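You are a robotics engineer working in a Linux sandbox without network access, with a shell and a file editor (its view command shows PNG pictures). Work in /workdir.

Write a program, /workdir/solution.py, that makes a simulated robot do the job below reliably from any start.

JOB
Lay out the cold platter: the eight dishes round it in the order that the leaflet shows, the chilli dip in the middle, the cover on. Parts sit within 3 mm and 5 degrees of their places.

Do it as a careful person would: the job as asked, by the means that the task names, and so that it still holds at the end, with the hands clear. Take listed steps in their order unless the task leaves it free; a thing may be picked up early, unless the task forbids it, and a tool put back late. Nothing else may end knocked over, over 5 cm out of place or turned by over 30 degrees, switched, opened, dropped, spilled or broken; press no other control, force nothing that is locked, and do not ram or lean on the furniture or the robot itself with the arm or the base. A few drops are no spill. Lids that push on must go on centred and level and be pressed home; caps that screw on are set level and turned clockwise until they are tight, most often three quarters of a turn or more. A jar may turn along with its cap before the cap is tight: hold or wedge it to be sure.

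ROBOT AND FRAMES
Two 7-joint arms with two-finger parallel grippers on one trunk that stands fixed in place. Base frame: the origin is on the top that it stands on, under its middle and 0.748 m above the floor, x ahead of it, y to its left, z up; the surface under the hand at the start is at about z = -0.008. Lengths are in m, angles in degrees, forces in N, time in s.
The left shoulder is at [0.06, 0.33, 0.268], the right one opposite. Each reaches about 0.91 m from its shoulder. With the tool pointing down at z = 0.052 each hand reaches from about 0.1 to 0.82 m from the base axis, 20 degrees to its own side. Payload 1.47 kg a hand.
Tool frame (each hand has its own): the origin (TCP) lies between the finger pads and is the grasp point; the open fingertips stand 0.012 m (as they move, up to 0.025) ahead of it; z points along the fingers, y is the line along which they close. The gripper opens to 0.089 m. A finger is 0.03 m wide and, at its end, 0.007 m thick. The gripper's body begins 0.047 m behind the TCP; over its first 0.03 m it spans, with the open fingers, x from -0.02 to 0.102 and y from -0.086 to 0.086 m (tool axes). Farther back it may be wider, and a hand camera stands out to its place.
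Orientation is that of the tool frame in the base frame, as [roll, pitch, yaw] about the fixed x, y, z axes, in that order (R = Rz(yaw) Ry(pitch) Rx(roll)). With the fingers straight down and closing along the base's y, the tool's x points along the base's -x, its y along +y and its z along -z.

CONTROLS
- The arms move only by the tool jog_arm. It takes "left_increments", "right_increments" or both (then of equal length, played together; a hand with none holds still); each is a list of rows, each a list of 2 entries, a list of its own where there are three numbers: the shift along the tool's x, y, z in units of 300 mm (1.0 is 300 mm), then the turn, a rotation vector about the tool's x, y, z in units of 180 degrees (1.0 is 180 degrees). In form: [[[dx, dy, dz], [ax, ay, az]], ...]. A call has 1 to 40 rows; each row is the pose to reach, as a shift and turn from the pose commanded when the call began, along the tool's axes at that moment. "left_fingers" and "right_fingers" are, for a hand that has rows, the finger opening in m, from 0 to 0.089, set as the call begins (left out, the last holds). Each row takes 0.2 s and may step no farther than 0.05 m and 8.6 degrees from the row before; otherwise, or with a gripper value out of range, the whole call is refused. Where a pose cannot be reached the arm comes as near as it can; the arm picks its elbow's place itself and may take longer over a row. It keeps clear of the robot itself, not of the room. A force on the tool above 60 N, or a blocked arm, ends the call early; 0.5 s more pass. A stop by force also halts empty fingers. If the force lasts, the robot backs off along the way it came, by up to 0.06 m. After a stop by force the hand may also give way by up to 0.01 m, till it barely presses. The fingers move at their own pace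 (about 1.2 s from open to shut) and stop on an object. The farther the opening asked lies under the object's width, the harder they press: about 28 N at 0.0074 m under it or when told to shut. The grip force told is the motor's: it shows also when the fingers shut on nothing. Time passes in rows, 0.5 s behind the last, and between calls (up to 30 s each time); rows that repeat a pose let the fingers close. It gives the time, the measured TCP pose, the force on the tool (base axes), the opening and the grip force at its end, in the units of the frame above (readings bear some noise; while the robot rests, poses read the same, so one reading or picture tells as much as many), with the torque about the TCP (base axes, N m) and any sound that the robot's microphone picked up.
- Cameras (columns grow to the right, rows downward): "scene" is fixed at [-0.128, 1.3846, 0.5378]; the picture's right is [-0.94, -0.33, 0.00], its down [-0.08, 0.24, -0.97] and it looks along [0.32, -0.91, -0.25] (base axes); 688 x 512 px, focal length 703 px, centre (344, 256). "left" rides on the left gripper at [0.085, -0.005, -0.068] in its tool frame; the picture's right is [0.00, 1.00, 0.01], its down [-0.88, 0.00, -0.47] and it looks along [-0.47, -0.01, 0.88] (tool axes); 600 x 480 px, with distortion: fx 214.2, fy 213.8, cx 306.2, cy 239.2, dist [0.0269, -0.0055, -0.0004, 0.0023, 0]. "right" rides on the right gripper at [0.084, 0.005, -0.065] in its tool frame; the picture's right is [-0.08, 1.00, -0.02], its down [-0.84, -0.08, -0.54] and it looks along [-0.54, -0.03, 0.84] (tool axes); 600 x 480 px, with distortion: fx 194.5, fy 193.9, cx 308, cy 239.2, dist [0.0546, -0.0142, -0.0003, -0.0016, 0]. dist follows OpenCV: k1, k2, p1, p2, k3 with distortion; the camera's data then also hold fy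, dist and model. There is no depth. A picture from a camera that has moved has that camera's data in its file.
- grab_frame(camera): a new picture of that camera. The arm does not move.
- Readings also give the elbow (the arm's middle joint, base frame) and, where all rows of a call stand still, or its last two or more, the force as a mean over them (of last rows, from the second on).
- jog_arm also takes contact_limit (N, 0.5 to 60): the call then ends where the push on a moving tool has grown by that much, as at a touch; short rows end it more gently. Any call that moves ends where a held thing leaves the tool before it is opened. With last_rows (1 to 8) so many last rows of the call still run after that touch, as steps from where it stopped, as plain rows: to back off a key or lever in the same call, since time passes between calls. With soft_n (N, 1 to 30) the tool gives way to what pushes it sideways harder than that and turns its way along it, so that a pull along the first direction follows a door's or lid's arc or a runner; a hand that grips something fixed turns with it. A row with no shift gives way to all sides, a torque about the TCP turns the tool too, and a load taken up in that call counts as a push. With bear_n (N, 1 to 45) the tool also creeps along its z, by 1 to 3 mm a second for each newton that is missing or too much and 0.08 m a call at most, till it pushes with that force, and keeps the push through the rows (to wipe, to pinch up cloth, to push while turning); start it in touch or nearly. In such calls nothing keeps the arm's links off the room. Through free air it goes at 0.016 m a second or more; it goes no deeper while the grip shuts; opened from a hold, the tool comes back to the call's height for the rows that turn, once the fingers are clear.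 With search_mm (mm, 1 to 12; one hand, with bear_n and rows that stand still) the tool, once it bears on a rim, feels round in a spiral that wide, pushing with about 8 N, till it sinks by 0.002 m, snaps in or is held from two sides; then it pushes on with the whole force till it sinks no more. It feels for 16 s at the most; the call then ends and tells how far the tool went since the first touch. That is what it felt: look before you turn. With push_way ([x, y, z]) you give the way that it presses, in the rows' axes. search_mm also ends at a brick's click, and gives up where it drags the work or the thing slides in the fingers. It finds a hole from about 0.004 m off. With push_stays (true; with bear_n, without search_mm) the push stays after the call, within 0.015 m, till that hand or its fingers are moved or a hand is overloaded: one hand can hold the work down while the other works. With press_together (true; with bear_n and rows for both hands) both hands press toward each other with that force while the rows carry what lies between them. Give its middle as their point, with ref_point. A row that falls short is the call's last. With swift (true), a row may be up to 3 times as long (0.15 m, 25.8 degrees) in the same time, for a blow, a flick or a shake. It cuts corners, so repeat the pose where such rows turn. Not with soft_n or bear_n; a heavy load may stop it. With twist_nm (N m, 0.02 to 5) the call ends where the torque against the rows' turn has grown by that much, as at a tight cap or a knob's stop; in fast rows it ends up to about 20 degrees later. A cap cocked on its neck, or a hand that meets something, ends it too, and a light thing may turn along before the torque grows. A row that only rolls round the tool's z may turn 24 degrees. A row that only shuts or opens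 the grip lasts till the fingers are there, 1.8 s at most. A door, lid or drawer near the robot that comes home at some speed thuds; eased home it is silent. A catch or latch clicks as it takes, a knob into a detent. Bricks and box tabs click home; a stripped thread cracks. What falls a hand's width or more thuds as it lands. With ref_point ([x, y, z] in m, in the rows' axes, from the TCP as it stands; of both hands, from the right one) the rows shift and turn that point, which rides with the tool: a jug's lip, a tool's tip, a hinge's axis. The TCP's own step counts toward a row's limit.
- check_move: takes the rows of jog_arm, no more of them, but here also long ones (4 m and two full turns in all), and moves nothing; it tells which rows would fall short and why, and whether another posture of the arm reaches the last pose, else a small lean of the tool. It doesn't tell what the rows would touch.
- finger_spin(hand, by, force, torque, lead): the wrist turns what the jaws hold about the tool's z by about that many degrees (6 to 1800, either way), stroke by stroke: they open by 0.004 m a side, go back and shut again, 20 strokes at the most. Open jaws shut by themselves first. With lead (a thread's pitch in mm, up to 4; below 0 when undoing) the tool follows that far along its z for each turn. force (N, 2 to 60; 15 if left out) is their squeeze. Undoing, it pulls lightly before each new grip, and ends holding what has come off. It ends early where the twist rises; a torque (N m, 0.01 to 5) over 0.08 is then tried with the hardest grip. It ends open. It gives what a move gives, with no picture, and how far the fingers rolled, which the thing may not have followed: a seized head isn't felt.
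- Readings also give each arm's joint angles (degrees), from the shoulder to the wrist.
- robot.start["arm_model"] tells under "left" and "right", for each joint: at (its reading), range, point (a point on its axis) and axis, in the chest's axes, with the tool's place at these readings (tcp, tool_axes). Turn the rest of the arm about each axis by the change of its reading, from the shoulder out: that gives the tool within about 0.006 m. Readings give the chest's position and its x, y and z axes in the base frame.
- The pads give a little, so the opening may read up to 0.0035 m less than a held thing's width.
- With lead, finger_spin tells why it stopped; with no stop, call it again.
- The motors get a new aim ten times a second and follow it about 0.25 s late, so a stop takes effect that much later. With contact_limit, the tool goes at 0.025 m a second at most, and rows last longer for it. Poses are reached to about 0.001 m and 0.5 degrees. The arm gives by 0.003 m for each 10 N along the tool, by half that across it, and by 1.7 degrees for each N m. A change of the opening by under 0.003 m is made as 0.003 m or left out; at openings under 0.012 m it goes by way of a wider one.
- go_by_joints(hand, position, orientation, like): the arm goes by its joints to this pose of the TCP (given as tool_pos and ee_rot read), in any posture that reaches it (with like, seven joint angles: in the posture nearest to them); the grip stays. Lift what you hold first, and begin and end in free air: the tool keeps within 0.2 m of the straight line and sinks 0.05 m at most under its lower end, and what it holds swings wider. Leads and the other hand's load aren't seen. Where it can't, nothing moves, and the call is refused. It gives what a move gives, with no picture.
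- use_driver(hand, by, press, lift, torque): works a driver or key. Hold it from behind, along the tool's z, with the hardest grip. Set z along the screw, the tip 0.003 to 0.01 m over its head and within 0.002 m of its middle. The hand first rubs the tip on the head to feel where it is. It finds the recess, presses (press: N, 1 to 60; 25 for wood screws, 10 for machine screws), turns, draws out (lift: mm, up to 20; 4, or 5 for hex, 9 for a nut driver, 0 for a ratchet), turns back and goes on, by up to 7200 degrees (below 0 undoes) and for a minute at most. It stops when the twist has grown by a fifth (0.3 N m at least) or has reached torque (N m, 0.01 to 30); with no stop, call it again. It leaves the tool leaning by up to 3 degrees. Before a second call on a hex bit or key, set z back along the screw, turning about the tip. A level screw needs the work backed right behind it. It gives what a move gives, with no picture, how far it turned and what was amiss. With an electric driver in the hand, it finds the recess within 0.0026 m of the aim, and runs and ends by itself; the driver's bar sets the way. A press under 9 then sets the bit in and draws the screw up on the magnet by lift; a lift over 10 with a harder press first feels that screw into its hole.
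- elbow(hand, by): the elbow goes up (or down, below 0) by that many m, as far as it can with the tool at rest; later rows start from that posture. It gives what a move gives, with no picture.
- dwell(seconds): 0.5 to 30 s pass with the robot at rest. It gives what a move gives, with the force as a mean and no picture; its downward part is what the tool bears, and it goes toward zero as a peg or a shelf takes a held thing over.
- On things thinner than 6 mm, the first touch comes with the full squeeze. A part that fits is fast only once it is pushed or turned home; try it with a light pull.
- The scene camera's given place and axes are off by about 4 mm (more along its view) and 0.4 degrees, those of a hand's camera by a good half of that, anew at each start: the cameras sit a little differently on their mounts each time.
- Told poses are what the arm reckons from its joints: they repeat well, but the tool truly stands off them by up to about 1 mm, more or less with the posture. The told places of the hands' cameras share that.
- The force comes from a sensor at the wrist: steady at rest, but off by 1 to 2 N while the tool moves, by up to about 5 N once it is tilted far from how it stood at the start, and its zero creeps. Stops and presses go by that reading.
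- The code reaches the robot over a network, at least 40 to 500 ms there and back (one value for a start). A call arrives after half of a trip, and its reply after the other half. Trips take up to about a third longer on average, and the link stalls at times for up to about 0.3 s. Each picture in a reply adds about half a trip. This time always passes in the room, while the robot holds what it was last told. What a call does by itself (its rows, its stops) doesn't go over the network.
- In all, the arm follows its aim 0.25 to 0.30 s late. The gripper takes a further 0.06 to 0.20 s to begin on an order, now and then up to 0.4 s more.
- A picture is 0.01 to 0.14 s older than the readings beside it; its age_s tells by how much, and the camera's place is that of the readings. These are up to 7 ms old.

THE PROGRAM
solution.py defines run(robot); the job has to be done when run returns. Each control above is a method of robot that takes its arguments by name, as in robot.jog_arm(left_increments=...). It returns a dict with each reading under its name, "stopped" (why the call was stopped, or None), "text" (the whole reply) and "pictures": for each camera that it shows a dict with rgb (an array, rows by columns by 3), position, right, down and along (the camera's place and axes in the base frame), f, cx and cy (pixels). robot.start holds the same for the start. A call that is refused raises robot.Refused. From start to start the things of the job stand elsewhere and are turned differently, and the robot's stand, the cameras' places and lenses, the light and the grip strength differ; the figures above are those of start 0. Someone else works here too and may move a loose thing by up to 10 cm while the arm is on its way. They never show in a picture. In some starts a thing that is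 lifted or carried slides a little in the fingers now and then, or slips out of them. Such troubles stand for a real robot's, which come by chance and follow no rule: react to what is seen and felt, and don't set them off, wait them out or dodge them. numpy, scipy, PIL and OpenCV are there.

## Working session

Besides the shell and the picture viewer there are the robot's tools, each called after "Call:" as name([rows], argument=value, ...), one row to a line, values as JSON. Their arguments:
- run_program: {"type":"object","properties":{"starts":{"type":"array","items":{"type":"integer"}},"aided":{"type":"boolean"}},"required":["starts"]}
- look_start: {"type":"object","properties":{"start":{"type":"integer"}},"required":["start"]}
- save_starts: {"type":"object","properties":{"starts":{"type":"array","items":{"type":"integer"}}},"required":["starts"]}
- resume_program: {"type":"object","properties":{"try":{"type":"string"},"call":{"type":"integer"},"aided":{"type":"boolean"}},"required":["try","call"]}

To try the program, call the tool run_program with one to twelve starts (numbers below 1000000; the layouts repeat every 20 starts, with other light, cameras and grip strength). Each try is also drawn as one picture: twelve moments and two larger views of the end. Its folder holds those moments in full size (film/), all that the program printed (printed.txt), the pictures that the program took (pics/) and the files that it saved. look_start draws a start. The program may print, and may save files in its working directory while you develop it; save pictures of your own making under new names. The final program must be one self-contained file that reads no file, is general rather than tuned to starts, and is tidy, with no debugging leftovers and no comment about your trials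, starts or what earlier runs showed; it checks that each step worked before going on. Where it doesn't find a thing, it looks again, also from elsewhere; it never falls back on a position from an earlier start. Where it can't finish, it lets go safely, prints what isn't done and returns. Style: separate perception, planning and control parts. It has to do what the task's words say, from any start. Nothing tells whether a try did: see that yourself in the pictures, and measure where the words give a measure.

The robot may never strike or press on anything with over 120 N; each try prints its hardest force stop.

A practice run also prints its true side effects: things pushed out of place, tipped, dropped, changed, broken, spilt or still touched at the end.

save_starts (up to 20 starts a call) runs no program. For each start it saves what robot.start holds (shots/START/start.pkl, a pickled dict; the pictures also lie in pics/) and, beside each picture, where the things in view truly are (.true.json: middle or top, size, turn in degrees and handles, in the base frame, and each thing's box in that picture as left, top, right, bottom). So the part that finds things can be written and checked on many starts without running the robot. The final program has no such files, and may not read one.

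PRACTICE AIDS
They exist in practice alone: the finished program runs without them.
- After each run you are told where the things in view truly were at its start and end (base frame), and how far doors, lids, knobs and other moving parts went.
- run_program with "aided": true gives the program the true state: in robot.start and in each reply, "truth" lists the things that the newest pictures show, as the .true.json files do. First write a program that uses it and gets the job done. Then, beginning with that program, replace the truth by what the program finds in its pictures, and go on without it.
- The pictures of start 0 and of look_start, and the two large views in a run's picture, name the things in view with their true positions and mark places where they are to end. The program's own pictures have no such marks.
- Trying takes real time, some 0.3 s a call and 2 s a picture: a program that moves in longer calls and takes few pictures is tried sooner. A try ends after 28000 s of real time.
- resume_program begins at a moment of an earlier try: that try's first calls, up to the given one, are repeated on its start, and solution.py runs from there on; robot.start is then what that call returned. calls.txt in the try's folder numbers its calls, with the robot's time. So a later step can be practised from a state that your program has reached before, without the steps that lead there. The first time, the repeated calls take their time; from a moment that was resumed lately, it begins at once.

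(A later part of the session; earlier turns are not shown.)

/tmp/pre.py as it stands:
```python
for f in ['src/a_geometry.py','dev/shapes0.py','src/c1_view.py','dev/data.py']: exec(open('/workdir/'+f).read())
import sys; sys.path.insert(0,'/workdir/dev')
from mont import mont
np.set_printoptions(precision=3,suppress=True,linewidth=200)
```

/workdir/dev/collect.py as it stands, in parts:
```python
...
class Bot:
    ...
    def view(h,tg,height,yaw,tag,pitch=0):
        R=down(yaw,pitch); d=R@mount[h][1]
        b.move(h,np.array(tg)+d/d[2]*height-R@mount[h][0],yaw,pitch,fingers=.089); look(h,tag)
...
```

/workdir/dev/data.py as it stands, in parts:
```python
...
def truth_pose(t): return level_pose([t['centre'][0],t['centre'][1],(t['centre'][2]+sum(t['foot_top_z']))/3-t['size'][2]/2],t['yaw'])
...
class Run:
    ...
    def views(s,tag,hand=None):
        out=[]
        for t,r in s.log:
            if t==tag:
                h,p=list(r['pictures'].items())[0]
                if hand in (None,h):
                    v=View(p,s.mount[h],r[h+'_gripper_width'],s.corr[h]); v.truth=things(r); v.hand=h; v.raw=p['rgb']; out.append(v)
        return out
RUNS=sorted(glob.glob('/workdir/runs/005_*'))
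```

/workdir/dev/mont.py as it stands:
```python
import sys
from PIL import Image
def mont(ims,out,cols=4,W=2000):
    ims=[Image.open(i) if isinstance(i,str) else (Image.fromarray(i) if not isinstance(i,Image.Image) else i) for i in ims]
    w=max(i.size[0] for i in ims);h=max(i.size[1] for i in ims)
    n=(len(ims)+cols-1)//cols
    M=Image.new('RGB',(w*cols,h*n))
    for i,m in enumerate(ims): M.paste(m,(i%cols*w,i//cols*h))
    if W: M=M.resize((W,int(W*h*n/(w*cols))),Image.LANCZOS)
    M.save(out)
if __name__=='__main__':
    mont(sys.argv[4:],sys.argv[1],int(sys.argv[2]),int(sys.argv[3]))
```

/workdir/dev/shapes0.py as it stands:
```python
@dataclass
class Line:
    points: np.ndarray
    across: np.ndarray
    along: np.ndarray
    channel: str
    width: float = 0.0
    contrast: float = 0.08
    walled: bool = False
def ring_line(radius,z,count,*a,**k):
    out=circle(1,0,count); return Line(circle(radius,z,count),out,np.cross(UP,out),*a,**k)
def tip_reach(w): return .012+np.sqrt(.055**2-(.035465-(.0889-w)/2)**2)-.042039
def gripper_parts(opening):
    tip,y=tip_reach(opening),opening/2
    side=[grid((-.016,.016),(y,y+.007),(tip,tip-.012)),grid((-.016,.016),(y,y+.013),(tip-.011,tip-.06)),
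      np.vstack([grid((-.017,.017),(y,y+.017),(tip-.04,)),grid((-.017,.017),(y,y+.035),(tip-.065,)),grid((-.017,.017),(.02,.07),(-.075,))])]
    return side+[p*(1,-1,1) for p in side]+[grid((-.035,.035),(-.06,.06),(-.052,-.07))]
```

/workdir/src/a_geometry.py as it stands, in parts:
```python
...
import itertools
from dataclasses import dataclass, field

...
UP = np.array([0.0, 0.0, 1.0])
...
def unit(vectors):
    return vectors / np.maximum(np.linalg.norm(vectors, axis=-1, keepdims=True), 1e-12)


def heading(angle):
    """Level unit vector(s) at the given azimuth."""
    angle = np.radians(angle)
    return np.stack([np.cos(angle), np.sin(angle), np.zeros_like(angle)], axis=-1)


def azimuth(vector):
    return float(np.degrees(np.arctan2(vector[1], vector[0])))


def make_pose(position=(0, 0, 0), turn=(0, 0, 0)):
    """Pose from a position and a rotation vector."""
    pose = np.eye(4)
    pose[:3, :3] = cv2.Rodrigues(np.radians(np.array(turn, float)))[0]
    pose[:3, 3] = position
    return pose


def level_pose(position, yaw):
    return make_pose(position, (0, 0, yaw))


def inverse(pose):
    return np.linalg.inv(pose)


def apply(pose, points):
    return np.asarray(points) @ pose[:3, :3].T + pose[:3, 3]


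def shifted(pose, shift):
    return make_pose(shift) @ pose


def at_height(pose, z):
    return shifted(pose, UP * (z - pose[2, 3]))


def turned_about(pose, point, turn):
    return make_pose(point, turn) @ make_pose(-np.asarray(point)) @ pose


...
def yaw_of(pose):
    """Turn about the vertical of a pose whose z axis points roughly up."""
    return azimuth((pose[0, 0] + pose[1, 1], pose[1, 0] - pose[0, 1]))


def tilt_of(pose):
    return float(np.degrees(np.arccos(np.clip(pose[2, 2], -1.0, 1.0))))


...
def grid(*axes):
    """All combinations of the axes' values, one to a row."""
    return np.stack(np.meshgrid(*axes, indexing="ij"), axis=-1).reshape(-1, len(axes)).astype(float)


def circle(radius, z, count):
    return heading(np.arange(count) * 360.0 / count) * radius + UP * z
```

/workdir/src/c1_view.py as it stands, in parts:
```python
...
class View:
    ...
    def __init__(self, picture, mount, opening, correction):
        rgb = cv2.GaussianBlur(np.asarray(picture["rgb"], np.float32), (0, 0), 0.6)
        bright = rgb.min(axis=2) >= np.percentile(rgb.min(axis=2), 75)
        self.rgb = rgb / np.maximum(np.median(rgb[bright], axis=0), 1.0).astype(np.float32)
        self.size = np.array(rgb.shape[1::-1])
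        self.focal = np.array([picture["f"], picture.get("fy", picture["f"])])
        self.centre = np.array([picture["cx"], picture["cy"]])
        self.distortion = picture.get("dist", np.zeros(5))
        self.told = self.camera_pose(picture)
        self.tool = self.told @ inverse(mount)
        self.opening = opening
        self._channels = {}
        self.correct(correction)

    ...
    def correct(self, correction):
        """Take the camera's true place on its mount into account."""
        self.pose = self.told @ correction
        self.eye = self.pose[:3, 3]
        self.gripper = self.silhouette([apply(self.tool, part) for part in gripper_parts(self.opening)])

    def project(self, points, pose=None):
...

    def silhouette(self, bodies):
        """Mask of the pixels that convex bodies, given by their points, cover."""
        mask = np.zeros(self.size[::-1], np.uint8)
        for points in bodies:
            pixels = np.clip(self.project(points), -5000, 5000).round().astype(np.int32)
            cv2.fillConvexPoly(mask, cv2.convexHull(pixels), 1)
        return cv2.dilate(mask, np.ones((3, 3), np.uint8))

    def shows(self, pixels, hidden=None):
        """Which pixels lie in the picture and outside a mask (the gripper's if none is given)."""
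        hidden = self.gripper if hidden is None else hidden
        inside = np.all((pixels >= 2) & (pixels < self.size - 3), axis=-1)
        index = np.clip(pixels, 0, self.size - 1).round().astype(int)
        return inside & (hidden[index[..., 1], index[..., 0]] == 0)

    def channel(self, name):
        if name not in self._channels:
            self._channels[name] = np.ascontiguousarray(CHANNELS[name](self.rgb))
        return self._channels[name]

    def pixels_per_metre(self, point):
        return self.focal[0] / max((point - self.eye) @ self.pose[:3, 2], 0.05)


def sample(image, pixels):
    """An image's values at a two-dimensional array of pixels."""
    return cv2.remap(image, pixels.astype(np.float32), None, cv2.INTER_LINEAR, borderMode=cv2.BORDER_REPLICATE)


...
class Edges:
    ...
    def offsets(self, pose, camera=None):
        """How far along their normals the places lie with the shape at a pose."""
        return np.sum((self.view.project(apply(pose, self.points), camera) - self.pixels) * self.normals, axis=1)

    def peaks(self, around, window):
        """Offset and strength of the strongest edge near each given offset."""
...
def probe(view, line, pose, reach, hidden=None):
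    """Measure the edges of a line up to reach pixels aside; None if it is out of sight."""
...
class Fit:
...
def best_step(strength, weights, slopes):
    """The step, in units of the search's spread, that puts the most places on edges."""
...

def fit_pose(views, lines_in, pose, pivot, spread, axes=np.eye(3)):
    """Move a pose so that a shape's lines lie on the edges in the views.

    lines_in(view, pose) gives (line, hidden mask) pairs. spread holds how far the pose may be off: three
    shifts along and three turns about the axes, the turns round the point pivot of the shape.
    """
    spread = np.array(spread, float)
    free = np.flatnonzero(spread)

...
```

View /tmp/m.png

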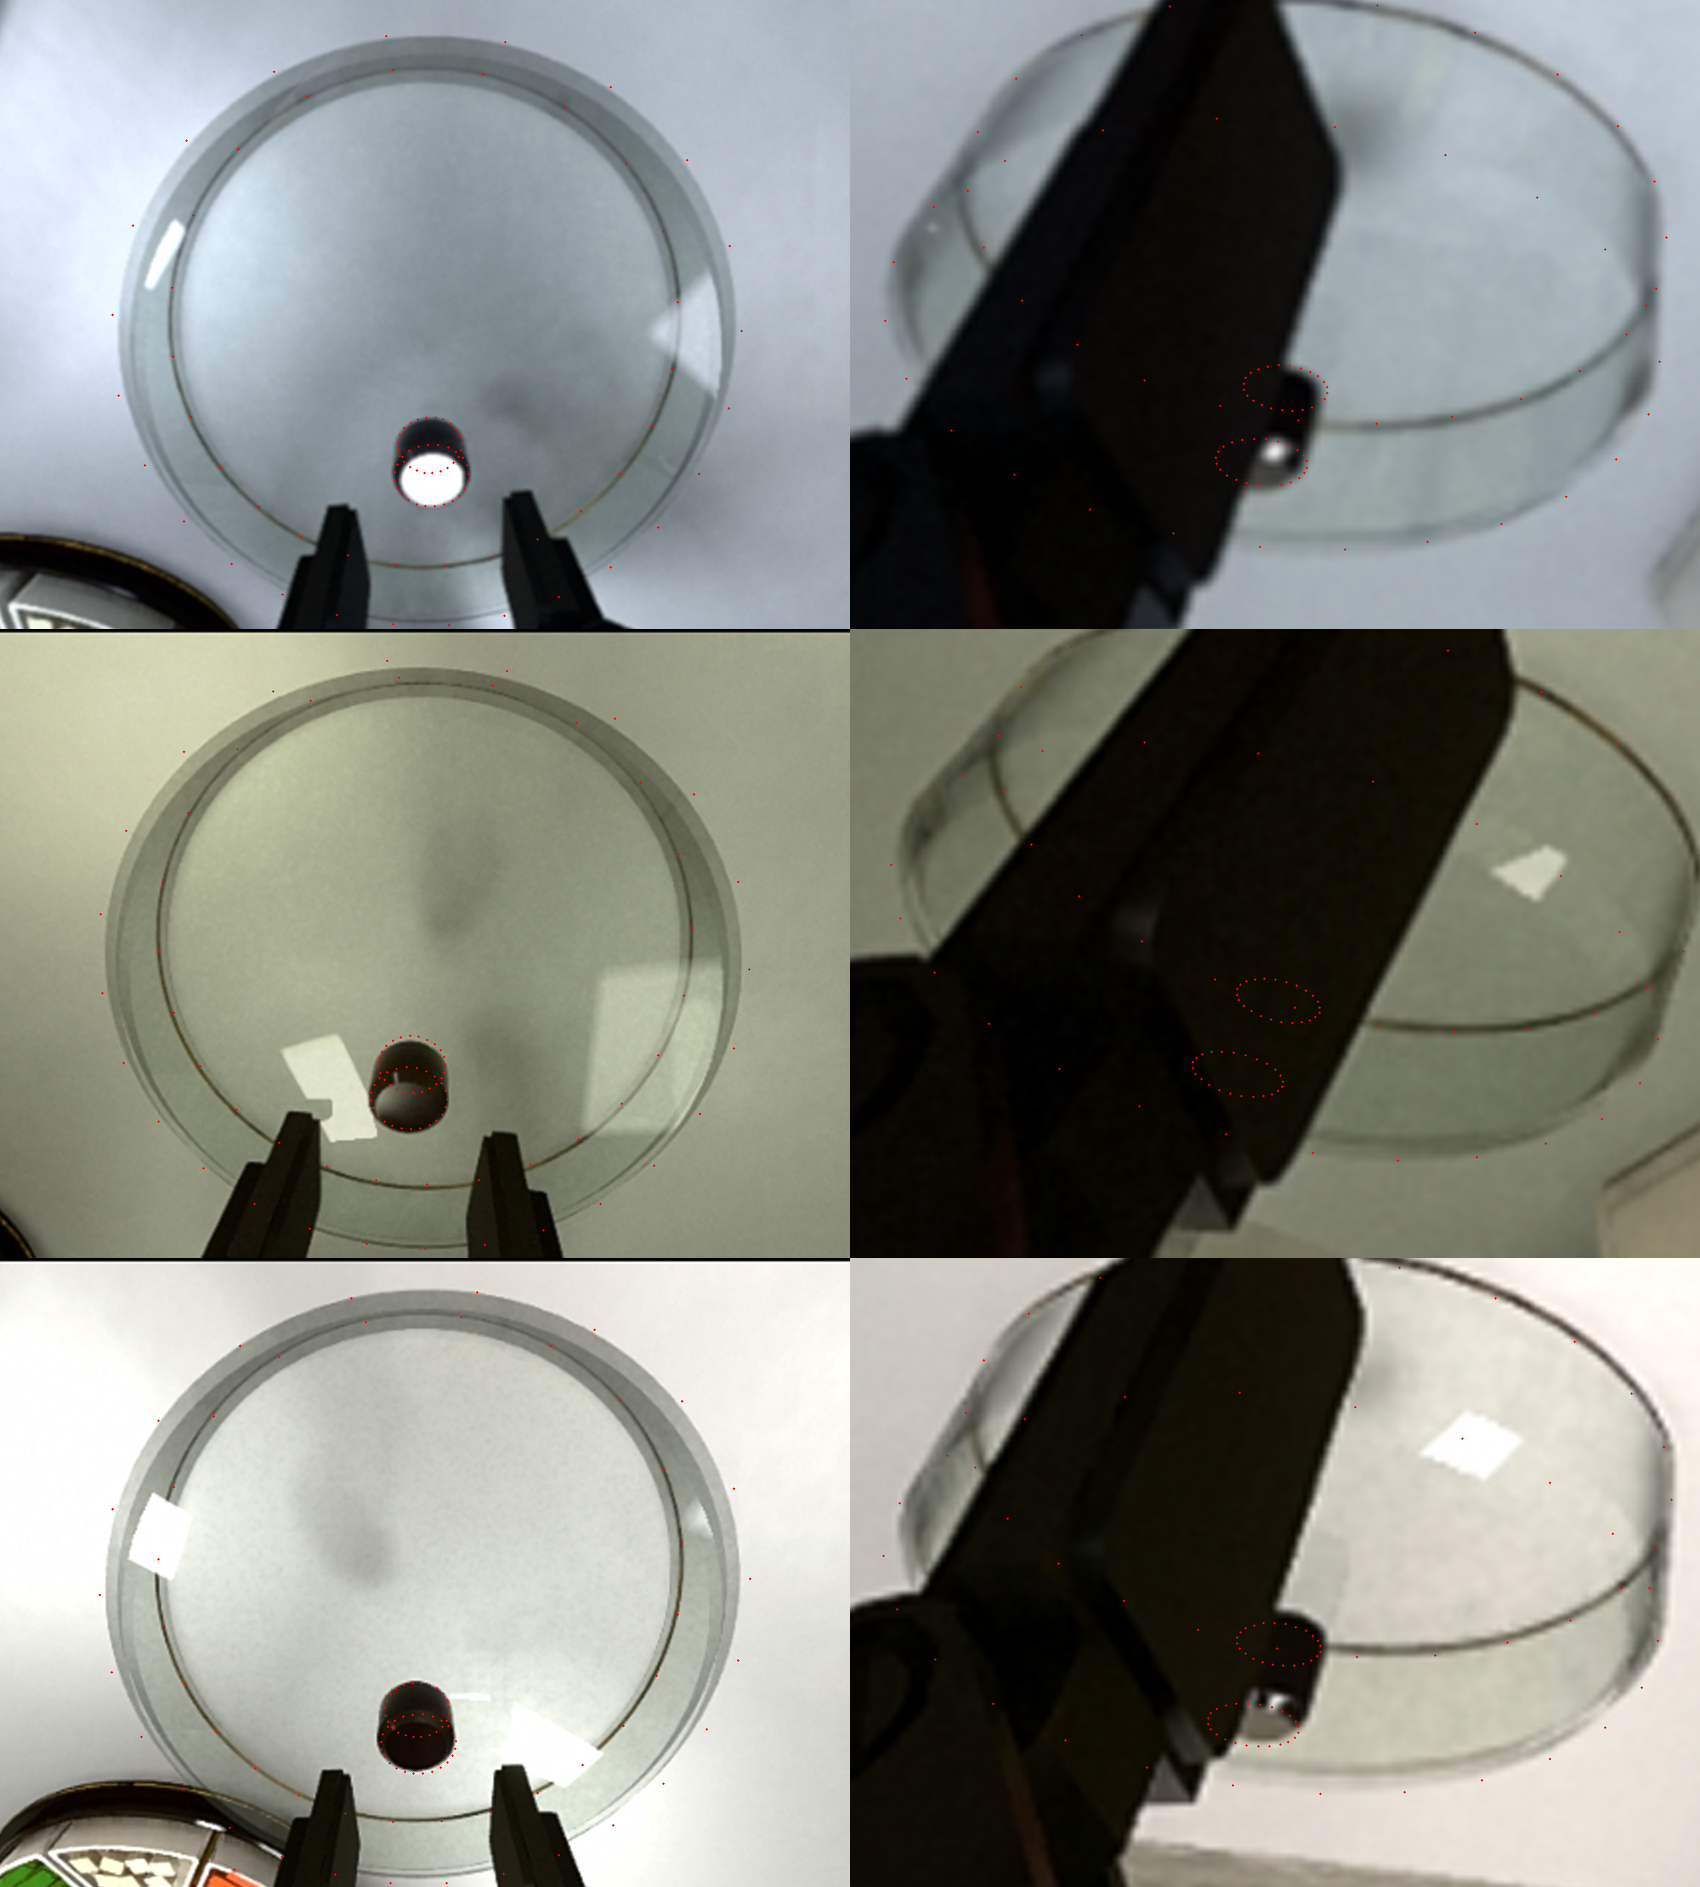

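```bash
cd /workdir && cat > /tmp/a.py <<'E'
exec(open('/tmp/pre.py').read())
def sil(rings,eye):
    key=[(np.sum((l.points-eye)*l.across,1))/(eye[2]-l.points[:,2]) for l in rings]
    best=np.argmax(key,0)
    return [Line(l.points[best==i],l.across[best==i],l.along[best==i],l.channel,0,l.contrast) for i,l in enumerate(rings)]
G=np.array([[.1097,.0025],[.1075,.041],[.0122,.0705],[.0118,.05]])
def clines(s,v,pose):
    eye=apply(inverse(pose),v.eye)
    foot=ring_line(*G[0]*s,90,'dark',.0015,.04)
    return [foot,sil([ring_line(*G[1]*s,90,'dark',0,.04),foot],eye)[0]]+sil([ring_line(*g*s,30,'dark') for g in G[2:]],eye)
X=[]
for d in RUNS:
    R=Run(d)
    V=R.views('survey','right')+R.views('calib','right')+R.views('leaflet')+R.views('hover')[-1:]
    T=at_height(truth_pose(V[-1].truth['platter cover']),R.table); M=[];sc=[]
    for v in V:
        f=fit_pose([v],lambda v,p:[(l,None) for l in clines(R.scale,v,p)],T,np.zeros(3),[.002,.002,.002,0,0,0]); sc.append((round(f.score,2),round(f.seen,2)))
        if f.seen<.6: continue
        for k,l in enumerate(clines(R.scale,v,f.pose)):
            e=probe(v,l,f.pose,5)
            if e: M.append((k,e,*e.peaks(0,3)))
    def res(x):
        P=shifted(T,[x[0]/1000,x[1]/1000,0]); o=[]
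        for k,e,off,ht in M:
            S=np.eye(4); S[2,3]=x[3+2*k]/1000
            S[0,0]=S[1,1]=1+x[2+2*k]/1000/G[k,0]
            o.append((e.offsets(P@S)-off)*ht)
        return np.concatenate(o+[x*.05])
    r=least_squares(res,np.zeros(10),loss='soft_l1',f_scale=.3)
    print(R.name,r.x[:2],r.x[2:]+G.ravel()*1000,round(np.std(r.fun),2),sc[-1]); X.append(r.x[2:]+G.ravel()*1000)
print(np.median(X,0))
E
python3 /tmp/a.py
```

```text
start0 [-0.227 -0.291] [109.191   3.27  107.074  44.012  12.934  70.728  12.138  52.596] 0.72 (0.48, 0.87)
start12 [ 0.57 -0.05] [110.269  -0.482 108.954  39.531  12.919  67.967  11.359  47.69 ] 0.67 (0.49, 0.9)
start18 [-0.127  0.254] [110.079   1.469 106.83   43.361  12.273  70.489  11.626  49.329] 0.85 (0.52, 0.89)
start2 [-1.229  0.616] [109.754   2.322 108.456  41.857  12.574  70.149  11.589  50.514] 0.95 (0.54, 0.87)
start4 [-0.504  0.946] [109.835   0.362 108.884  39.346  12.395  69.049  11.167  47.405] 0.83 (0.54, 0.91)
start5 [-0.45  -0.241] [109.315   0.625 107.573  41.266  12.23   69.124  10.625  47.822] 0.78 (0.53, 0.9)
start6 [-0.113  0.349] [109.368   1.936 107.887  42.254  12.301  70.53   11.323  49.176] 0.77 (0.56, 0.9)
start9 [-0.799 -0.144] [109.795   2.155 108.749  41.022  12.604  69.745  12.517  51.566] 0.69 (0.5, 0.86)
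[109.774   1.703 108.171  41.561  12.484  69.947  11.474  49.253]
```

```bash
cd /workdir && cat > src/b_shapes.py <<'E'

# =============================================================================
# Shapes
#
# Each shape's origin lies under its middle, on the surface that it stands on.
# The pieces of the platter set share one scale, which is measured at the start.
# =============================================================================


@dataclass
class Line:
    """Points on a stripe, or (with no width) on the border of a patch, that is high in a colour channel."""
    points: np.ndarray
    across: np.ndarray
    along: np.ndarray
    channel: str
    width: float = 0.0
    contrast: float = 0.08
    walled: bool = False    # it is the top of a wall of its own colour
    behind: tuple = ()      # convex bodies of the same shape that may hide it

    def part(self, chosen):
        return replace(self, points=self.points[chosen], across=self.across[chosen], along=self.along[chosen])

    def moved(self, pose):
        turn = pose[:3, :3].T
        return replace(self, points=apply(pose, self.points), across=self.across @ turn, along=self.along @ turn)


def level_line(points, across, channel, **looks):
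    return Line(points, across, np.cross(UP, across), channel, **looks)


def ring_line(radius, z, count, channel, **looks):
    return level_line(circle(radius, z, count), circle(1, 0, count), channel, **looks)


def contour_arcs(rings, eye):
    """For each ring of a round body, the arc that forms the body's contour as seen from the eye."""
    spans = [np.sum((ring.points - eye) * ring.across, axis=1) / (eye[2] - ring.points[:, 2]) for ring in rings]
    return [ring.part(np.argmax(spans, axis=0) == index) for index, ring in enumerate(rings)]


class Shape:
    """An upright prism, as far as collisions go."""
    yaws = np.zeros(1)      # the turns that look different

    def __init__(self, outline, height):
        self.outline, self.height = outline, height
        self.body = np.vstack([outline, outline + UP * height])
        self.radius = float(np.linalg.norm(outline, axis=1).max())
        self.top, self.middle = UP * height, UP * height / 2


class Dish(Shape):
    """A fan-shaped white dish. Its y axis points from the flat end to the arc."""
    yaws = np.arange(0, 360, 6.0)

    def __init__(self, scale):
        arc = heading(90 + np.linspace(-18, 18, 17))
        side = np.array([0.0263, 0, 0]) + np.outer(np.linspace(-0.026, 0.018, 13), heading(67.5))
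        rim = np.vstack([side, 0.1001 * arc - (0, 0.0722, 0), side[::-1] * (-1, 1, 1),
                         grid(np.linspace(-0.011, 0.011, 7), [-0.028], [0])]) * scale
        out = np.vstack([[heading(-22.5)] * 13, arc, [heading(202.5)] * 13, [heading(-90.0)] * 7])
        super().__init__(rim + 0.0014 * out, 0.0296 * scale)
        self.rim = level_line(rim + self.top, out, "white", width=0.0028 * scale, walled=True)
        self.food = np.vstack([rim * share for share in np.linspace(0.15, 0.7, 6)]) + 0.87 * self.top
        self.grip_width, self.grip_depth = 0.0585 * scale, 0.018 * scale - 0.004

    def lines(self, eye):
        return [self.rim]


class Pot(Shape):
    """The round pot of chilli dip, with a blue rim."""

    def __init__(self, scale):
        super().__init__(circle(0.0288 * scale, 0, 48), 0.036 * scale)
        self.rim = ring_line(0.0274 * scale, self.height, 48, "blue", width=0.003, contrast=0.06)
        self.food = np.vstack([self.outline * share for share in (0.2, 0.4, 0.6)]) + 0.87 * self.top
        self.grip_width, self.grip_depth = 0.0575 * scale, 0.0105

    def lines(self, eye):
        return [self.rim]


class Cover(Shape):
    """The clear cover, with a thin gold ring at its foot and a black knob."""

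    def __init__(self, scale):
        super().__init__(circle(0.11 * scale, 0, 120), 0.0735 * scale)
        self.foot = ring_line(0.1097 * scale, 0.002 * scale, 72, "dark", width=0.0015, contrast=0.04)
        self.shoulder = ring_line(0.108 * scale, 0.042 * scale, 72, "dark", contrast=0.04)
        self.knob = [ring_line(r * scale, z * scale, 32, "dark") for r, z in ((0.0124, 0.0705), (0.0116, 0.0497))]
        self.body = np.vstack([self.outline, self.outline + UP * 0.049 * scale, self.knob[0].points])
        self.grip_width, self.grip_depth = 0.025 * scale, 0.02 * scale

    def lines(self, eye):
        return [self.foot, contour_arcs([self.shoulder, self.foot], eye)[0]] + contour_arcs(self.knob, eye)


class Platter(Shape):
    """The dark platter, with gold ribs between its eight pockets, and the pieces seated in it."""
    yaws = np.arange(0, 45, 2.5)

    def __init__(self, scale):
        super().__init__(circle(0.1125 * scale, 0, 120), 0.02 * scale)
        self.scale = scale
        self.hub_height, self.hub_span = 0.0157 * scale, 0.0585 * scale
        angles, radii = grid(np.arange(22.5, 360, 45), np.linspace(0.05, 0.094, 8)).T
        ribs = (heading(angles) * radii[:, None] + UP * 0.0144) * scale
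        self.ribs = level_line(ribs, heading(angles + 90), "gold", width=0.003 * scale, contrast=0.05)
        self.rings = [ring_line(r * scale, z * scale, 90, "dark") for r, z in ((0.1056, 0.018), (0.1118, 0.008))]
        self.centre_seat = make_pose(UP * 0.0084 * scale)
        self.load = []      # (shape, seat) of each piece that is in

    def pocket(self, index):
        """Seat of a dish; the pockets count clockwise."""
        return self.centre_seat @ level_pose((0, 0, 0), -45.0 * index) @ make_pose((0, 0.0722 * self.scale, 0))

    def lines(self, eye):
        bodies = tuple(apply(seat, shape.body) for shape, seat in self.load)
        arcs = [arc.part(np.sum((arc.points - eye) * arc.across, axis=1) > -0.01)
                for arc in contour_arcs(self.rings, eye)]
        own = [replace(line, behind=bodies) for line in [self.ribs] + arcs]
        return own + [shape.rim.part(slice(None, None, 2)).moved(seat) for shape, seat in self.load]


class Leaflet(Shape):
    """The leaflet on its easel. Its y axis points away from the reader."""
    SHEET = make_pose((0, -0.0965, 0), (63, 0, 0))
    PLAN = (0.101, 0.049, 0.034, 0.0365)    # the picture "from above": middle and half axes on the sheet
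    PICTURES = (PLAN, (-0.1, 0.052, 0.039, 0.039), (-0.15, 0.133, 0.03, 0.029), (-0.05, 0.134, 0.046, 0.036),
                (0.05, 0.133, 0.028, 0.029), (-0.15, 0.218, 0.03, 0.028), (-0.05, 0.218, 0.03, 0.028),
                (0.046, 0.218, 0.03, 0.028), (0.141, 0.218, 0.031, 0.028))

    def __init__(self):
        super().__init__(grid((-0.21, 0.21), (-0.0965, 0.0965), [0]), 0.265)
        self.body = np.vstack([self.outline, apply(self.SHEET, grid((-0.21, 0.21), [0.297], [0]))])
        self.top = self.middle = self.on_picture(self.PLAN, np.zeros(3))
        self.marks = [self.border(picture) for picture in self.PICTURES]
        for points, across in ((grid(np.linspace(-0.19, 0.19, 16), (0.008, 0.1), [0]), (0, 1, 0)),
                               (grid((-0.2, 0.001, 0.202), np.linspace(0.02, 0.09, 6), [0]), (1, 0, 0))):
            rule = level_line(points, np.tile(across, (len(points), 1)), "dark", width=0.001, contrast=0.02)
            self.marks.append(rule.moved(self.SHEET))

    def on_picture(self, picture, points):
        """Points of the unit disc, laid on one of the round pictures."""
        return apply(self.SHEET, points * (*picture[2:], 0) + (*picture[:2], 0))

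    def border(self, picture):
        ring = ring_line(1, 0, 48 if picture == self.PLAN else 12, "dark")
        return replace(ring.moved(self.SHEET), points=self.on_picture(picture, ring.points))

    def lines(self, eye):
        return self.marks


def tip_reach(opening):
    """How far the fingertips stand ahead of the TCP; their linkage swings on an arc."""
    return np.sqrt(0.055 ** 2 - (opening / 2 - 0.009) ** 2) - 0.03


def gripper_parts(opening):
    """Convex parts of the gripper in the tool frame: fingertip, finger and knuckle of each side, and the palm."""
    tip, y = tip_reach(opening), opening / 2
    side = [grid((-0.016, 0.016), (y, y + 0.007), (tip, tip - 0.012)),
            grid((-0.016, 0.016), (y, y + 0.013), (tip - 0.011, tip - 0.06)),
            np.vstack([grid((-0.017, 0.017), span, [z]) for span, z in
                       (((y, y + 0.017), tip - 0.04), ((y, y + 0.035), tip - 0.065), ((0.02, 0.07), -0.075))])]
    return side + [part * (1, -1, 1) for part in side] + [grid((-0.035, 0.035), (-0.06, 0.06), (-0.052, -0.07))]

E
sed -i 's/from dataclasses import dataclass, field/from dataclasses import dataclass, replace/' src/a_geometry.py
python3 - <<'E'
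import re
s=open('/workdir/src/c1_view.py').read()
a=s.index('def fit_pose'); 
s=s[:a]+'''def shape_edges(view, shape, pose, reach, blockers=()):
    """The edges of a shape's lines in a view, and the share of the lines that is in sight."""
    front = view.gripper | view.silhouette(blockers)
    found, expected = [], 0
    for line in shape.lines(apply(inverse(pose), view.eye)):
        hidden = front | view.silhouette([apply(pose, body) for body in line.behind]) if line.behind else front
        found.append(probe(view, line, pose, reach, hidden))
        expected += len(line.points) * (2 if line.width else 1)
    found = [edges for edges in found if edges]
    return found, sum(len(edges.points) for edges in found) / expected


def fit_pose(views, shape, pose, spread, blockers=(), axes=np.eye(3)):
    """Move a pose so that a shape's lines lie on the edges in the views.

    spread holds how far the pose may be off: three shifts along and three turns about the axes, the
    turns round the shape's top. blockers are convex bodies that stand in front of the shape.
    """
    spread = np.array(spread, float)
    free = np.flatnonzero(spread)

    def moved(start, step):
        change = np.zeros(6)
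        change[free] = step * spread[free]
        return shifted(turned_about(start, apply(start, shape.top), axes @ change[3:]), axes @ change[:3])

    fit = Fit(pose, 0.0, 0.0)
    for share in (1.0, 0.3, 0.0, 0.0):
        scale = max(view.pixels_per_metre(apply(pose, shape.top)) for view in views)
        reach = 4 + 1.5 * share * scale * (spread[:3].max() + shape.radius * np.radians(spread[3:].max()))
        found, shares = zip(*(shape_edges(view, shape, pose, reach, blockers) for view in views))
        found = sum(found, [])
        if max(shares) < 0.15:
            return Fit(pose, 0.0, 0.0)
        nudged = [moved(pose, 1e-3 * step) for step in np.eye(len(free))]
        slopes = [np.column_stack([edges.offsets(other) for other in nudged]) / 1e-3 for edges in found]
        all_slopes = np.vstack(slopes)
        weights = np.concatenate([edges.weights for edges in found])
        step = np.zeros(len(free))
        if share:
            strength = np.vstack([edges.strength for edges in found])
            step = share * best_step(strength, weights, share * all_slopes)
        offsets, heights = np.hstack([edges.peaks(slope @ step, 2.0) for edges, slope in zip(found, slopes)])
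        for _ in range(4):
            trust = weights * heights ** 2 / (1 + ((all_slopes @ step - offsets) / 0.6) ** 2)
            weighted = all_slopes.T * trust
            step = np.linalg.solve(weighted @ all_slopes + 0.5 * np.eye(len(free)), weighted @ offsets)
        pose = moved(pose, step)
        agreement = heights * np.exp(-0.5 * ((all_slopes @ step - offsets) / (0.6 + 0.0003 * scale)) ** 2)
        fit = Fit(pose, float(np.average(agreement, weights=weights)), max(shares))
    return fit

'''
open('/workdir/src/c1_view.py','w').write(s)
E
cat > src/c2_find.py <<'E'

# =============================================================================
# Perception: finding things
# =============================================================================

SCAN_STEP = 0.002
SCAN_DIRECTIONS = 16


def line_responses(view, line, height, axis, centre):
    """For each direction, a map from above of how much a plane looks like the line running that way."""
    pixels = view.project(grid(axis + centre[0], axis + centre[1], [height]).reshape(len(axis), len(axis), 3))
    plane, shown = sample(view.channel(line.channel), pixels), view.shows(pixels)
    aside = (line.width / 2 + 0.002) / (axis[1] - axis[0])
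    falls = []
    for x, y, _ in circle(aside, 0, SCAN_DIRECTIONS):
        beside = cv2.warpAffine(plane, np.array([[1, 0, -y], [0, 1, -x]]), plane.shape, borderMode=cv2.BORDER_REPLICATE)
        fall = plane - beside
        falls.append(fall / (np.abs(fall) + line.contrast) * shown)
    if line.width:
        falls = [(fall + falls[index - SCAN_DIRECTIONS // 2]) / 2 for index, fall in enumerate(falls)]
    return [np.ascontiguousarray(cv2.dilate(fall, np.ones((3, 3), np.uint8))[::2, ::2]) for fall in falls]


def scan(view, shape, lines, centre, reach, count):
    """The level poses round a centre, at its height, where the view looks most like these level lines."""
    margin, size = int(shape.radius / SCAN_STEP) + 2, 2 * int(reach / SCAN_STEP) + 1
    axis = (np.arange(2 * (size + 2 * margin)) / 2 - margin - size // 2) * SCAN_STEP
    scores = np.zeros((len(shape.yaws), size, size), np.float32)
    responses = {}
    for line in lines:
        kind = line.channel, round(line.points[0, 2], 3)
        if kind not in responses:
            responses[kind] = line_responses(view, line, centre[2] + line.points[0, 2], axis, centre)
        for score, yaw in zip(scores, shape.yaws):
            turned = line.moved(level_pose((0, 0, 0), yaw))
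            cells = (turned.points[:, :2] / SCAN_STEP).round().astype(int) + margin
            for (x, y), across in zip(cells, turned.across):
                score += responses[kind][round(azimuth(across) * SCAN_DIRECTIONS / 360)][x:x + size, y:y + size]
    best, fits = scores.max(axis=0) / sum(len(line.points) for line in lines), []
    for _ in range(count):
        x, y = np.unravel_index(best.argmax(), best.shape)
        position = centre + np.array([x - size // 2, y - size // 2, 0]) * SCAN_STEP
        fits.append(Fit(level_pose(position, shape.yaws[scores[:, x, y].argmax()]), float(best[x, y]), 1.0))
        cv2.circle(best, (int(y), int(x)), margin // 2, -1.0, -1)
    return fits


def dark_spots(view, sizes, count):
    """Pixels at the middles of the darkest round patches, for each of the given sizes in pixels."""
    darkness = -np.log(view.channel("white") + 0.05)
    spots = []
    for size in sizes:
        depth = cv2.GaussianBlur(darkness, (0, 0), size / 3) - cv2.GaussianBlur(darkness, (0, 0), size / 1.5)
        peaks = (depth == cv2.dilate(depth, np.ones((size, size), np.uint8))) & (view.gripper == 0)
        rows, columns = np.nonzero(peaks)
        spots.append(np.column_stack([columns, rows])[np.argsort(-depth[peaks])[:count]])
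    return np.vstack(spots)


def best_of(fits):
    return max(fits, key=lambda fit: fit.score * min(fit.seen / 0.5, 1.0), default=Fit(np.eye(4), 0.0, 0.0))


def find_bare_platter(view, centre, reach):
    """The empty platter, whose size isn't known yet: one of unit scale floats at the height that makes up for it."""
    platter, fits = Platter(1.0), []
    for scale in np.linspace(0.88, 1.12, 7):
        floating = centre + (view.eye - centre) * (1 - 1 / scale)
        fits += scan(view, platter, [platter.ribs, platter.rings[1].part(slice(None, None, 2))], floating, reach, 1)
    fits.sort(key=lambda fit: -fit.score)
    return best_of(fit_pose([view], platter, fit.pose, (0.005, 0.005, 0.012, 0.5, 0.5, 3)) for fit in fits[:2])


def find_leaflet(view, table):
    """The leaflet, by the pattern of its dark pictures on the white sheet."""
    leaflet = Leaflet()
    ink = np.array([leaflet.on_picture(picture, circle(0.7, 0, 10)) for picture in leaflet.PICTURES])
    paper = np.array([leaflet.on_picture(picture, circle(1.3, 0, 10)) for picture in leaflet.PICTURES])
    plans = view.on_plane(dark_spots(view, (12, 20, 34, 56), 15), table + leaflet.top[2])
    plans = plans[np.linalg.norm(plans - view.eye, axis=1) < 0.8]
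    brightness = np.log(cv2.GaussianBlur(view.channel("white"), (0, 0), 1.0) + 0.05)
    guesses = []
    for plan, yaw in itertools.product(plans, np.arange(0, 360, 4.0)):
        pose = level_pose(plan, yaw) @ make_pose(-leaflet.top)
        if unit(view.eye - plan) @ (pose @ leaflet.SHEET)[:3, 2] > 0.25:
            inner, outer = view.project(apply(pose, ink)), view.project(apply(pose, paper))
            contrast = np.clip(sample(brightness, outer) - sample(brightness, inner), -0.6, 0.6)
            guesses.append((np.mean(contrast * view.shows(inner) * view.shows(outer)), pose))
    guesses.sort(key=lambda guess: -guess[0])
    return best_of(fit_pose([view], leaflet, pose, (0.012, 0.012, 0.003, 0, 0, 4)) for _, pose in guesses[:4])

E
python3 - <<'E'
s=open('/workdir/src/c1_view.py').read()
s=s.replace('''    def silhouette(self, bodies):''','''    def on_plane(self, pixels, height):
        """Where the rays of pixels meet a level plane; rays that miss it end far away."""
        matrix = np.array([[self.focal[0], 0, self.centre[0]], [0, self.focal[1], self.centre[1]], [0, 0, 1]])
        flat = cv2.undistortPoints(np.array(pixels, float).reshape(-1, 1, 2), matrix, self.distortion)[:, 0]
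        rays = np.column_stack([flat, np.ones(len(flat))]) @ self.pose[:3, :3].T
        return self.eye + rays * ((self.eye[2] - height) / np.maximum(-rays[:, 2:], 1e-3))

    def silhouette(self, bodies):''').replace('picture.get("dist", np.zeros(5))','np.array(picture.get("dist", np.zeros(5)), float)')
open('/workdir/src/c1_view.py','w').write(s)
E
cat > /tmp/pre.py <<'E'
import glob
for f in sorted(glob.glob('/workdir/src/*.py'))+['/workdir/dev/data.py']: exec(compile(open(f).read(),f,'exec'))
import sys,time; sys.path.insert(0,'/workdir/dev')
from mont import mont
np.set_printoptions(precision=2,suppress=True,linewidth=200,legacy='1.25')
def err(p,T,per=360): return (p[:3,3]-T[:3,3])*1000,round((yaw_of(p)-yaw_of(T)+per/2)%per-per/2,1),round(tilt_of(p),1)
def draw(v,items):
    im=cv2.resize(np.asarray(v.raw),None,fx=2,fy=2,interpolation=cv2.INTER_CUBIC)
    for sh,p in items:
        for l in sh.lines(apply(inverse(p),v.eye)):
            for q in v.project(apply(p,l.points)): cv2.circle(im,tuple(np.clip(q*2+.5,-9999,9999).round().astype(int).tolist()),2,(0,255,255),-1)
    return im
E
cp /tmp/pre.py dev/pre.py
cat > /tmp/a.py <<'E'
exec(open('/workdir/dev/pre.py').read())
for d in RUNS:
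    R=Run(d)
    for v in R.views('survey')+R.views('calib','right')[::2]+R.views('leaflet'):
        t=time.time(); f=find_leaflet(v,R.table); t1=time.time()
        L=v.truth.get('cold platter leaflet')
        o=f'{R.name} L {f.score:.2f} {f.seen:.2f} {err(f.pose,truth_pose(L)) if L else None} {t1-t:.1f}s'
        v.correct(np.eye(4)); c=v.on_plane([[300,160]],-.005)[0]
        f=find_bare_platter(v,c,.25); P=v.truth.get('lacquer platter')
        print(o,f'| P {f.score:.2f} {f.seen:.2f}',err(f.pose,truth_pose(P),45) if P else None,round(time.time()-t1,1))
E
python3 /tmp/a.py
```

```text
start0 L 0.42 0.73 None 0.6s | P 0.60 1.00 (array([2.48, 6.03, 4.15]), 0.1, 0.5) 1.1
start0 L 0.47 0.80 (array([-0.41,  0.04,  1.27]), 0.2, 0.0) 0.5s | P 0.60 1.00 (array([ 4.99, -5.68,  3.31]), -0.1, 0.3) 1.1
start0 L 0.13 0.92 (array([-321.17,  701.92,   -0.26]), -120.4, 0.0) 0.6s | P 0.14 0.94 (array([ 84.  , 331.04, -27.54]), 13.9, 0.1) 1.1
start0 L 0.42 0.55 (array([-0.15, -1.43,  2.47]), 0.3, 0.0) 0.5s | P 0.67 1.00 (array([1.37, 4.5 , 2.24]), 0.1, 0.4) 1.0
start0 L 0.16 0.43 (array([-259.05,  338.94,    0.4 ]), -121.2, 0.0) 0.5s | P 0.72 0.92 (array([4.37, 0.61, 0.91]), 0.1, 0.1) 1.1
start0 L 0.15 0.75 (array([-278.35,  358.64,    0.07]), -163.5, 0.0) 0.6s | P 0.66 1.00 (array([-1.59, -3.41,  3.32]), 0.2, 0.1) 1.1
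start0 L 0.56 0.61 (array([ 1.11, -1.34,  0.44]), -0.3, 0.0) 0.5s | P 0.10 1.00 (array([ 289.76, -342.24,   21.51]), -4.2, 0.3) 1.0
start12 L 0.52 0.73 None 0.6s | P 0.66 1.00 (array([ 0.51,  7.23, 10.22]), -0.3, 1.1) 1.0
start12 L 0.65 0.59 (array([0.79, 0.66, 0.62]), -0.2, 0.0) 0.5s | P 0.65 1.00 (array([ 7.45, -1.34,  9.65]), -0.7, 0.8) 1.0
start12 L 0.15 0.83 (array([-279.38,  760.3 ,    0.73]), 44.3, 0.0) 0.6s | P 0.14 0.63 (array([ 50.21, 442.62, -50.44]), -16.8, 0.3) 1.0
start12 L 0.46 0.65 (array([-7.32, 13.8 ,  2.71]), -0.2, 0.0) 0.5s | P 0.75 1.00 (array([-0.24,  2.93,  7.19]), -0.3, 0.2) 1.0
start12 L 0.15 0.45 (array([-363.62,  154.86,    1.61]), -168.2, 0.0) 0.5s | P 0.71 0.86 (array([2.66, 2.26, 5.24]), -0.3, 0.1) 1.0
start12 L 0.16 0.68 (array([-225.13,  406.08,   -3.85]), 127.3, 0.0) 0.6s | P 0.75 1.00 (array([ 2.25, -0.34,  7.33]), -0.2, 0.1) 1.0
start12 L 0.58 0.60 (array([ 1.74, -1.38, -0.68]), -0.7, 0.0) 0.4s | P 0.11 1.00 (array([ 357.85, -205.12,   30.15]), 12.4, 0.6) 1.0
start18 L 0.15 0.82 None 0.6s | P 0.65 1.00 (array([  3.46,  -4.4 , -26.92]), -0.4, 0.5) 1.0
start18 L 0.14 0.57 None 0.5s | P 0.63 1.00 (array([ -4.96,  16.79, -26.65]), -0.3, 0.3) 1.0
start18 L 0.14 0.98 None 0.6s | P 0.14 1.00 (array([-142.21,  326.93,   34.45]), 14.3, 0.4) 1.0
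start18 L 0.23 0.46 (array([-342.26,  111.61,    1.66]), -51.2, 0.0) 0.6s | P 0.76 1.00 (array([  3.11,  -3.35, -19.15]), -0.4, 0.5) 1.0
start18 L 0.14 0.50 (array([-406.25,  -59.52,   -2.27]), 166.8, 0.0) 0.5s | P 0.72 0.90 (array([ -1.07,  -4.09, -13.55]), -0.4, 0.3) 1.0
start18 L 0.17 0.73 (array([-472.8 ,   50.8 ,   -1.62]), -170.4, 0.0) 0.6s | P 0.76 1.00 (array([ -1.55,  -2.38, -19.56]), -0.4, 0.3) 1.0
start18 L 0.60 0.59 (array([ 1.42, -1.25, -0.89]), -0.9, 0.0) 0.5s | P 0.09 1.00 (array([473.88,   0.21, -20.46]), -2.8, 0.4) 1.0
start2 L 0.34 0.61 (array([ -3.51, 201.1 ,   2.9 ]), -0.6, 0.0) 0.5s | P 0.76 0.86 (array([ -2.66,   2.43, -21.42]), 0.2, 0.3) 1.0
start2 L 0.12 0.87 (array([-434.72,  124.72,    1.26]), 164.2, 0.0) 0.5s | P 0.30 1.00 (array([  45.54, -371.04,    2.25]), -2.3, 0.2) 1.0
start2 L 0.16 1.00 None 0.6s | P 0.18 1.00 (array([ 64.  , 293.67, -38.29]), -18.0, 0.8) 1.0
start2 L 0.41 0.73 (array([-11.18,  13.82,   2.45]), 0.1, 0.0) 0.6s | P 0.78 1.00 (array([ -1.78,  -2.54, -14.21]), 0.2, 0.4) 1.0
start2 L 0.15 0.61 (array([-404.88,  141.77,   -0.02]), -179.5, 0.0) 0.5s | P 0.75 0.83 (array([-2.57,  1.7 , -8.22]), 0.2, 0.1) 1.0
start2 L 0.15 0.66 None 0.6s | P 0.75 1.00 (array([  3.76,  -1.75, -12.83]), 0.2, 0.5) 1.0
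start2 L 0.63 0.59 (array([ 0.75, -0.43, -0.12]), -0.4, 0.0) 0.5s | P 0.12 1.00 (array([ 403.46, -354.68,  -19.14]), -13.2, 0.1) 1.0
start4 L 0.35 0.63 (array([ 45.11, 196.09,  -0.43]), 0.1, 0.0) 0.5s | P 0.72 0.94 (array([ 1.07, -3.16, 10.24]), 0.0, 0.3) 1.0
start4 L 0.13 0.80 (array([-652.11,  498.21,   -0.55]), 76.5, 0.0) 0.5s | P 0.24 1.00 (array([-101.71, -340.22,   34.54]), -15.8, 0.3) 1.0
start4 L 0.17 0.93 None 0.6s | P 0.15 1.00 (array([ 29.63, 302.42,  44.31]), 11.4, 0.5) 1.0
start4 L 0.32 0.64 (array([ 45.39, 195.88,  -0.93]), 0.3, 0.0) 0.6s | P 0.75 1.00 (array([2.15, 1.26, 6.35]), -0.1, 0.3) 1.0
start4 L 0.14 0.52 (array([-223.76,  110.68,   -1.25]), -115.4, 0.0) 0.6s | P 0.69 0.91 (array([ 2.1 , -2.3 ,  3.96]), -0.0, 0.2) 1.0
start4 L 0.12 0.68 (array([-100.74,  419.45,    2.25]), -8.3, 0.0) 0.6s | P 0.72 1.00 (array([-4.36,  0.  ,  5.96]), -0.0, 0.2) 1.1
start4 L 0.65 0.59 (array([ 0.21, -0.22,  0.43]), -0.4, 0.0) 0.5s | P 0.14 1.00 (array([ 286.21, -334.62,   -2.52]), -7.9, 0.7) 1.0
start5 L 0.31 0.79 (array([ 19.45, 202.39,   1.39]), 0.8, 0.0) 0.5s | P 0.67 1.00 (array([ -6.67,  -0.02, -20.01]), 0.0, 0.4) 1.0
start5 L 0.44 0.79 (array([0.36, 0.68, 1.65]), 0.0, 0.0) 0.5s | P 0.18 1.00 (array([  -6.42, -333.06,    0.57]), -10.7, 0.3) 1.0
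start5 L 0.15 0.95 None 0.5s | P 0.14 1.00 (array([ 59.86, 313.6 ,  33.8 ]), -4.3, 0.2) 1.0
start5 L 0.32 0.68 (array([ 26.54, 198.54,  -2.83]), -0.6, 0.0) 0.5s | P 0.68 1.00 (array([  2.22,  -2.97, -13.93]), -0.0, 0.5) 1.0
start5 L 0.15 0.51 (array([-221.8 ,  160.84,   -1.16]), -82.4, 0.0) 0.5s | P 0.73 0.94 (array([-0.94, -2.51, -8.57]), -0.0, 0.3) 1.0
start5 L 0.13 0.63 (array([-383.45,  381.37,   -0.01]), 97.9, 0.0) 0.6s | P 0.68 1.00 (array([  0.11,   0.28, -13.42]), 0.1, 0.1) 1.0
start5 L 0.60 0.64 (array([ 0.94, -0.54, -2.  ]), -0.1, 0.0) 0.5s | P 0.11 1.00 (array([ 352.32, -299.93,   29.48]), 6.0, 1.2) 1.0
start6 L 0.55 0.70 (array([ 4.89, -2.25, -4.08]), 0.1, 0.0) 0.5s | P 0.71 1.00 (array([-3.96,  5.97, 25.75]), 0.2, 0.1) 1.0
start6 L 0.15 0.80 (array([-689.48, -367.42,   -5.83]), 175.3, 0.0) 0.5s | P 0.19 0.94 (array([  44.02, -334.1 ,   24.26]), 14.9, 0.5) 1.0
start6 L 0.14 0.98 None 0.6s | P 0.14 1.00 (array([-47.78, 357.67,  33.61]), 11.0, 0.4) 1.0
start6 L 0.16 0.83 (array([-190.08,   17.93,    1.03]), -97.5, 0.0) 0.5s | P 0.79 1.00 (array([-3.88,  4.29, 18.33]), 0.2, 0.2) 1.0
start6 L 0.14 0.63 (array([-371.  ,  -49.82,    0.48]), 148.6, 0.0) 0.6s | P 0.75 0.84 (array([ 1.13,  4.33, 13.  ]), 0.2, 0.4) 1.0
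start6 L 0.16 0.74 (array([-226.41,  117.44,   -1.85]), 90.8, 0.0) 0.6s | P 0.78 1.00 (array([ 1.23,  0.52, 18.7 ]), 0.1, 0.2) 1.0
start6 L 0.63 0.60 (array([ 2.11, -0.2 , -0.26]), -0.0, 0.0) 0.5s | P 0.18 0.87 (array([  46.4 , -330.14,    2.74]), -8.6, 0.7) 1.0
start9 L 0.27 0.77 (array([ 23.85, 200.52,   2.  ]), -0.2, 0.0) 0.6s | P 0.66 1.00 (array([-3.57,  1.91,  5.78]), -0.4, 0.4) 1.0
start9 L 0.66 0.52 (array([-0.6 ,  1.66,  1.7 ]), 0.1, 0.0) 0.5s | P 0.44 0.88 (array([ 15.35, -30.42,  41.14]), -0.5, 0.4) 1.0
start9 L 0.15 0.86 None 0.6s | P 0.14 1.00 (array([ 62.38, 289.57, -39.91]), -18.2, 0.1) 1.0
start9 L 0.19 0.56 (array([-40.09, -16.39,  -0.68]), -122.3, 0.0) 0.6s | P 0.74 1.00 (array([-2.18, -0.49,  2.41]), -0.4, 0.4) 1.0
start9 L 0.15 0.44 (array([-211.14,   77.26,   -2.77]), -111.2, 0.0) 0.5s | P 0.75 0.85 (array([-2.09,  0.51, -0.22]), -0.4, 0.3) 1.0
start9 L 0.17 0.70 (array([-232.83,  381.68,   -0.82]), 154.6, 0.0) 0.5s | P 0.74 1.00 (array([2.08, 2.02, 2.03]), -0.3, 0.0) 1.0
start9 L 0.59 0.60 (array([ 1.06, -0.68, -0.19]), -0.6, 0.0) 0.5s | P 0.12 1.00 (array([ 228.14, -301.04,   29.45]), 9.9, 0.4) 1.0
```

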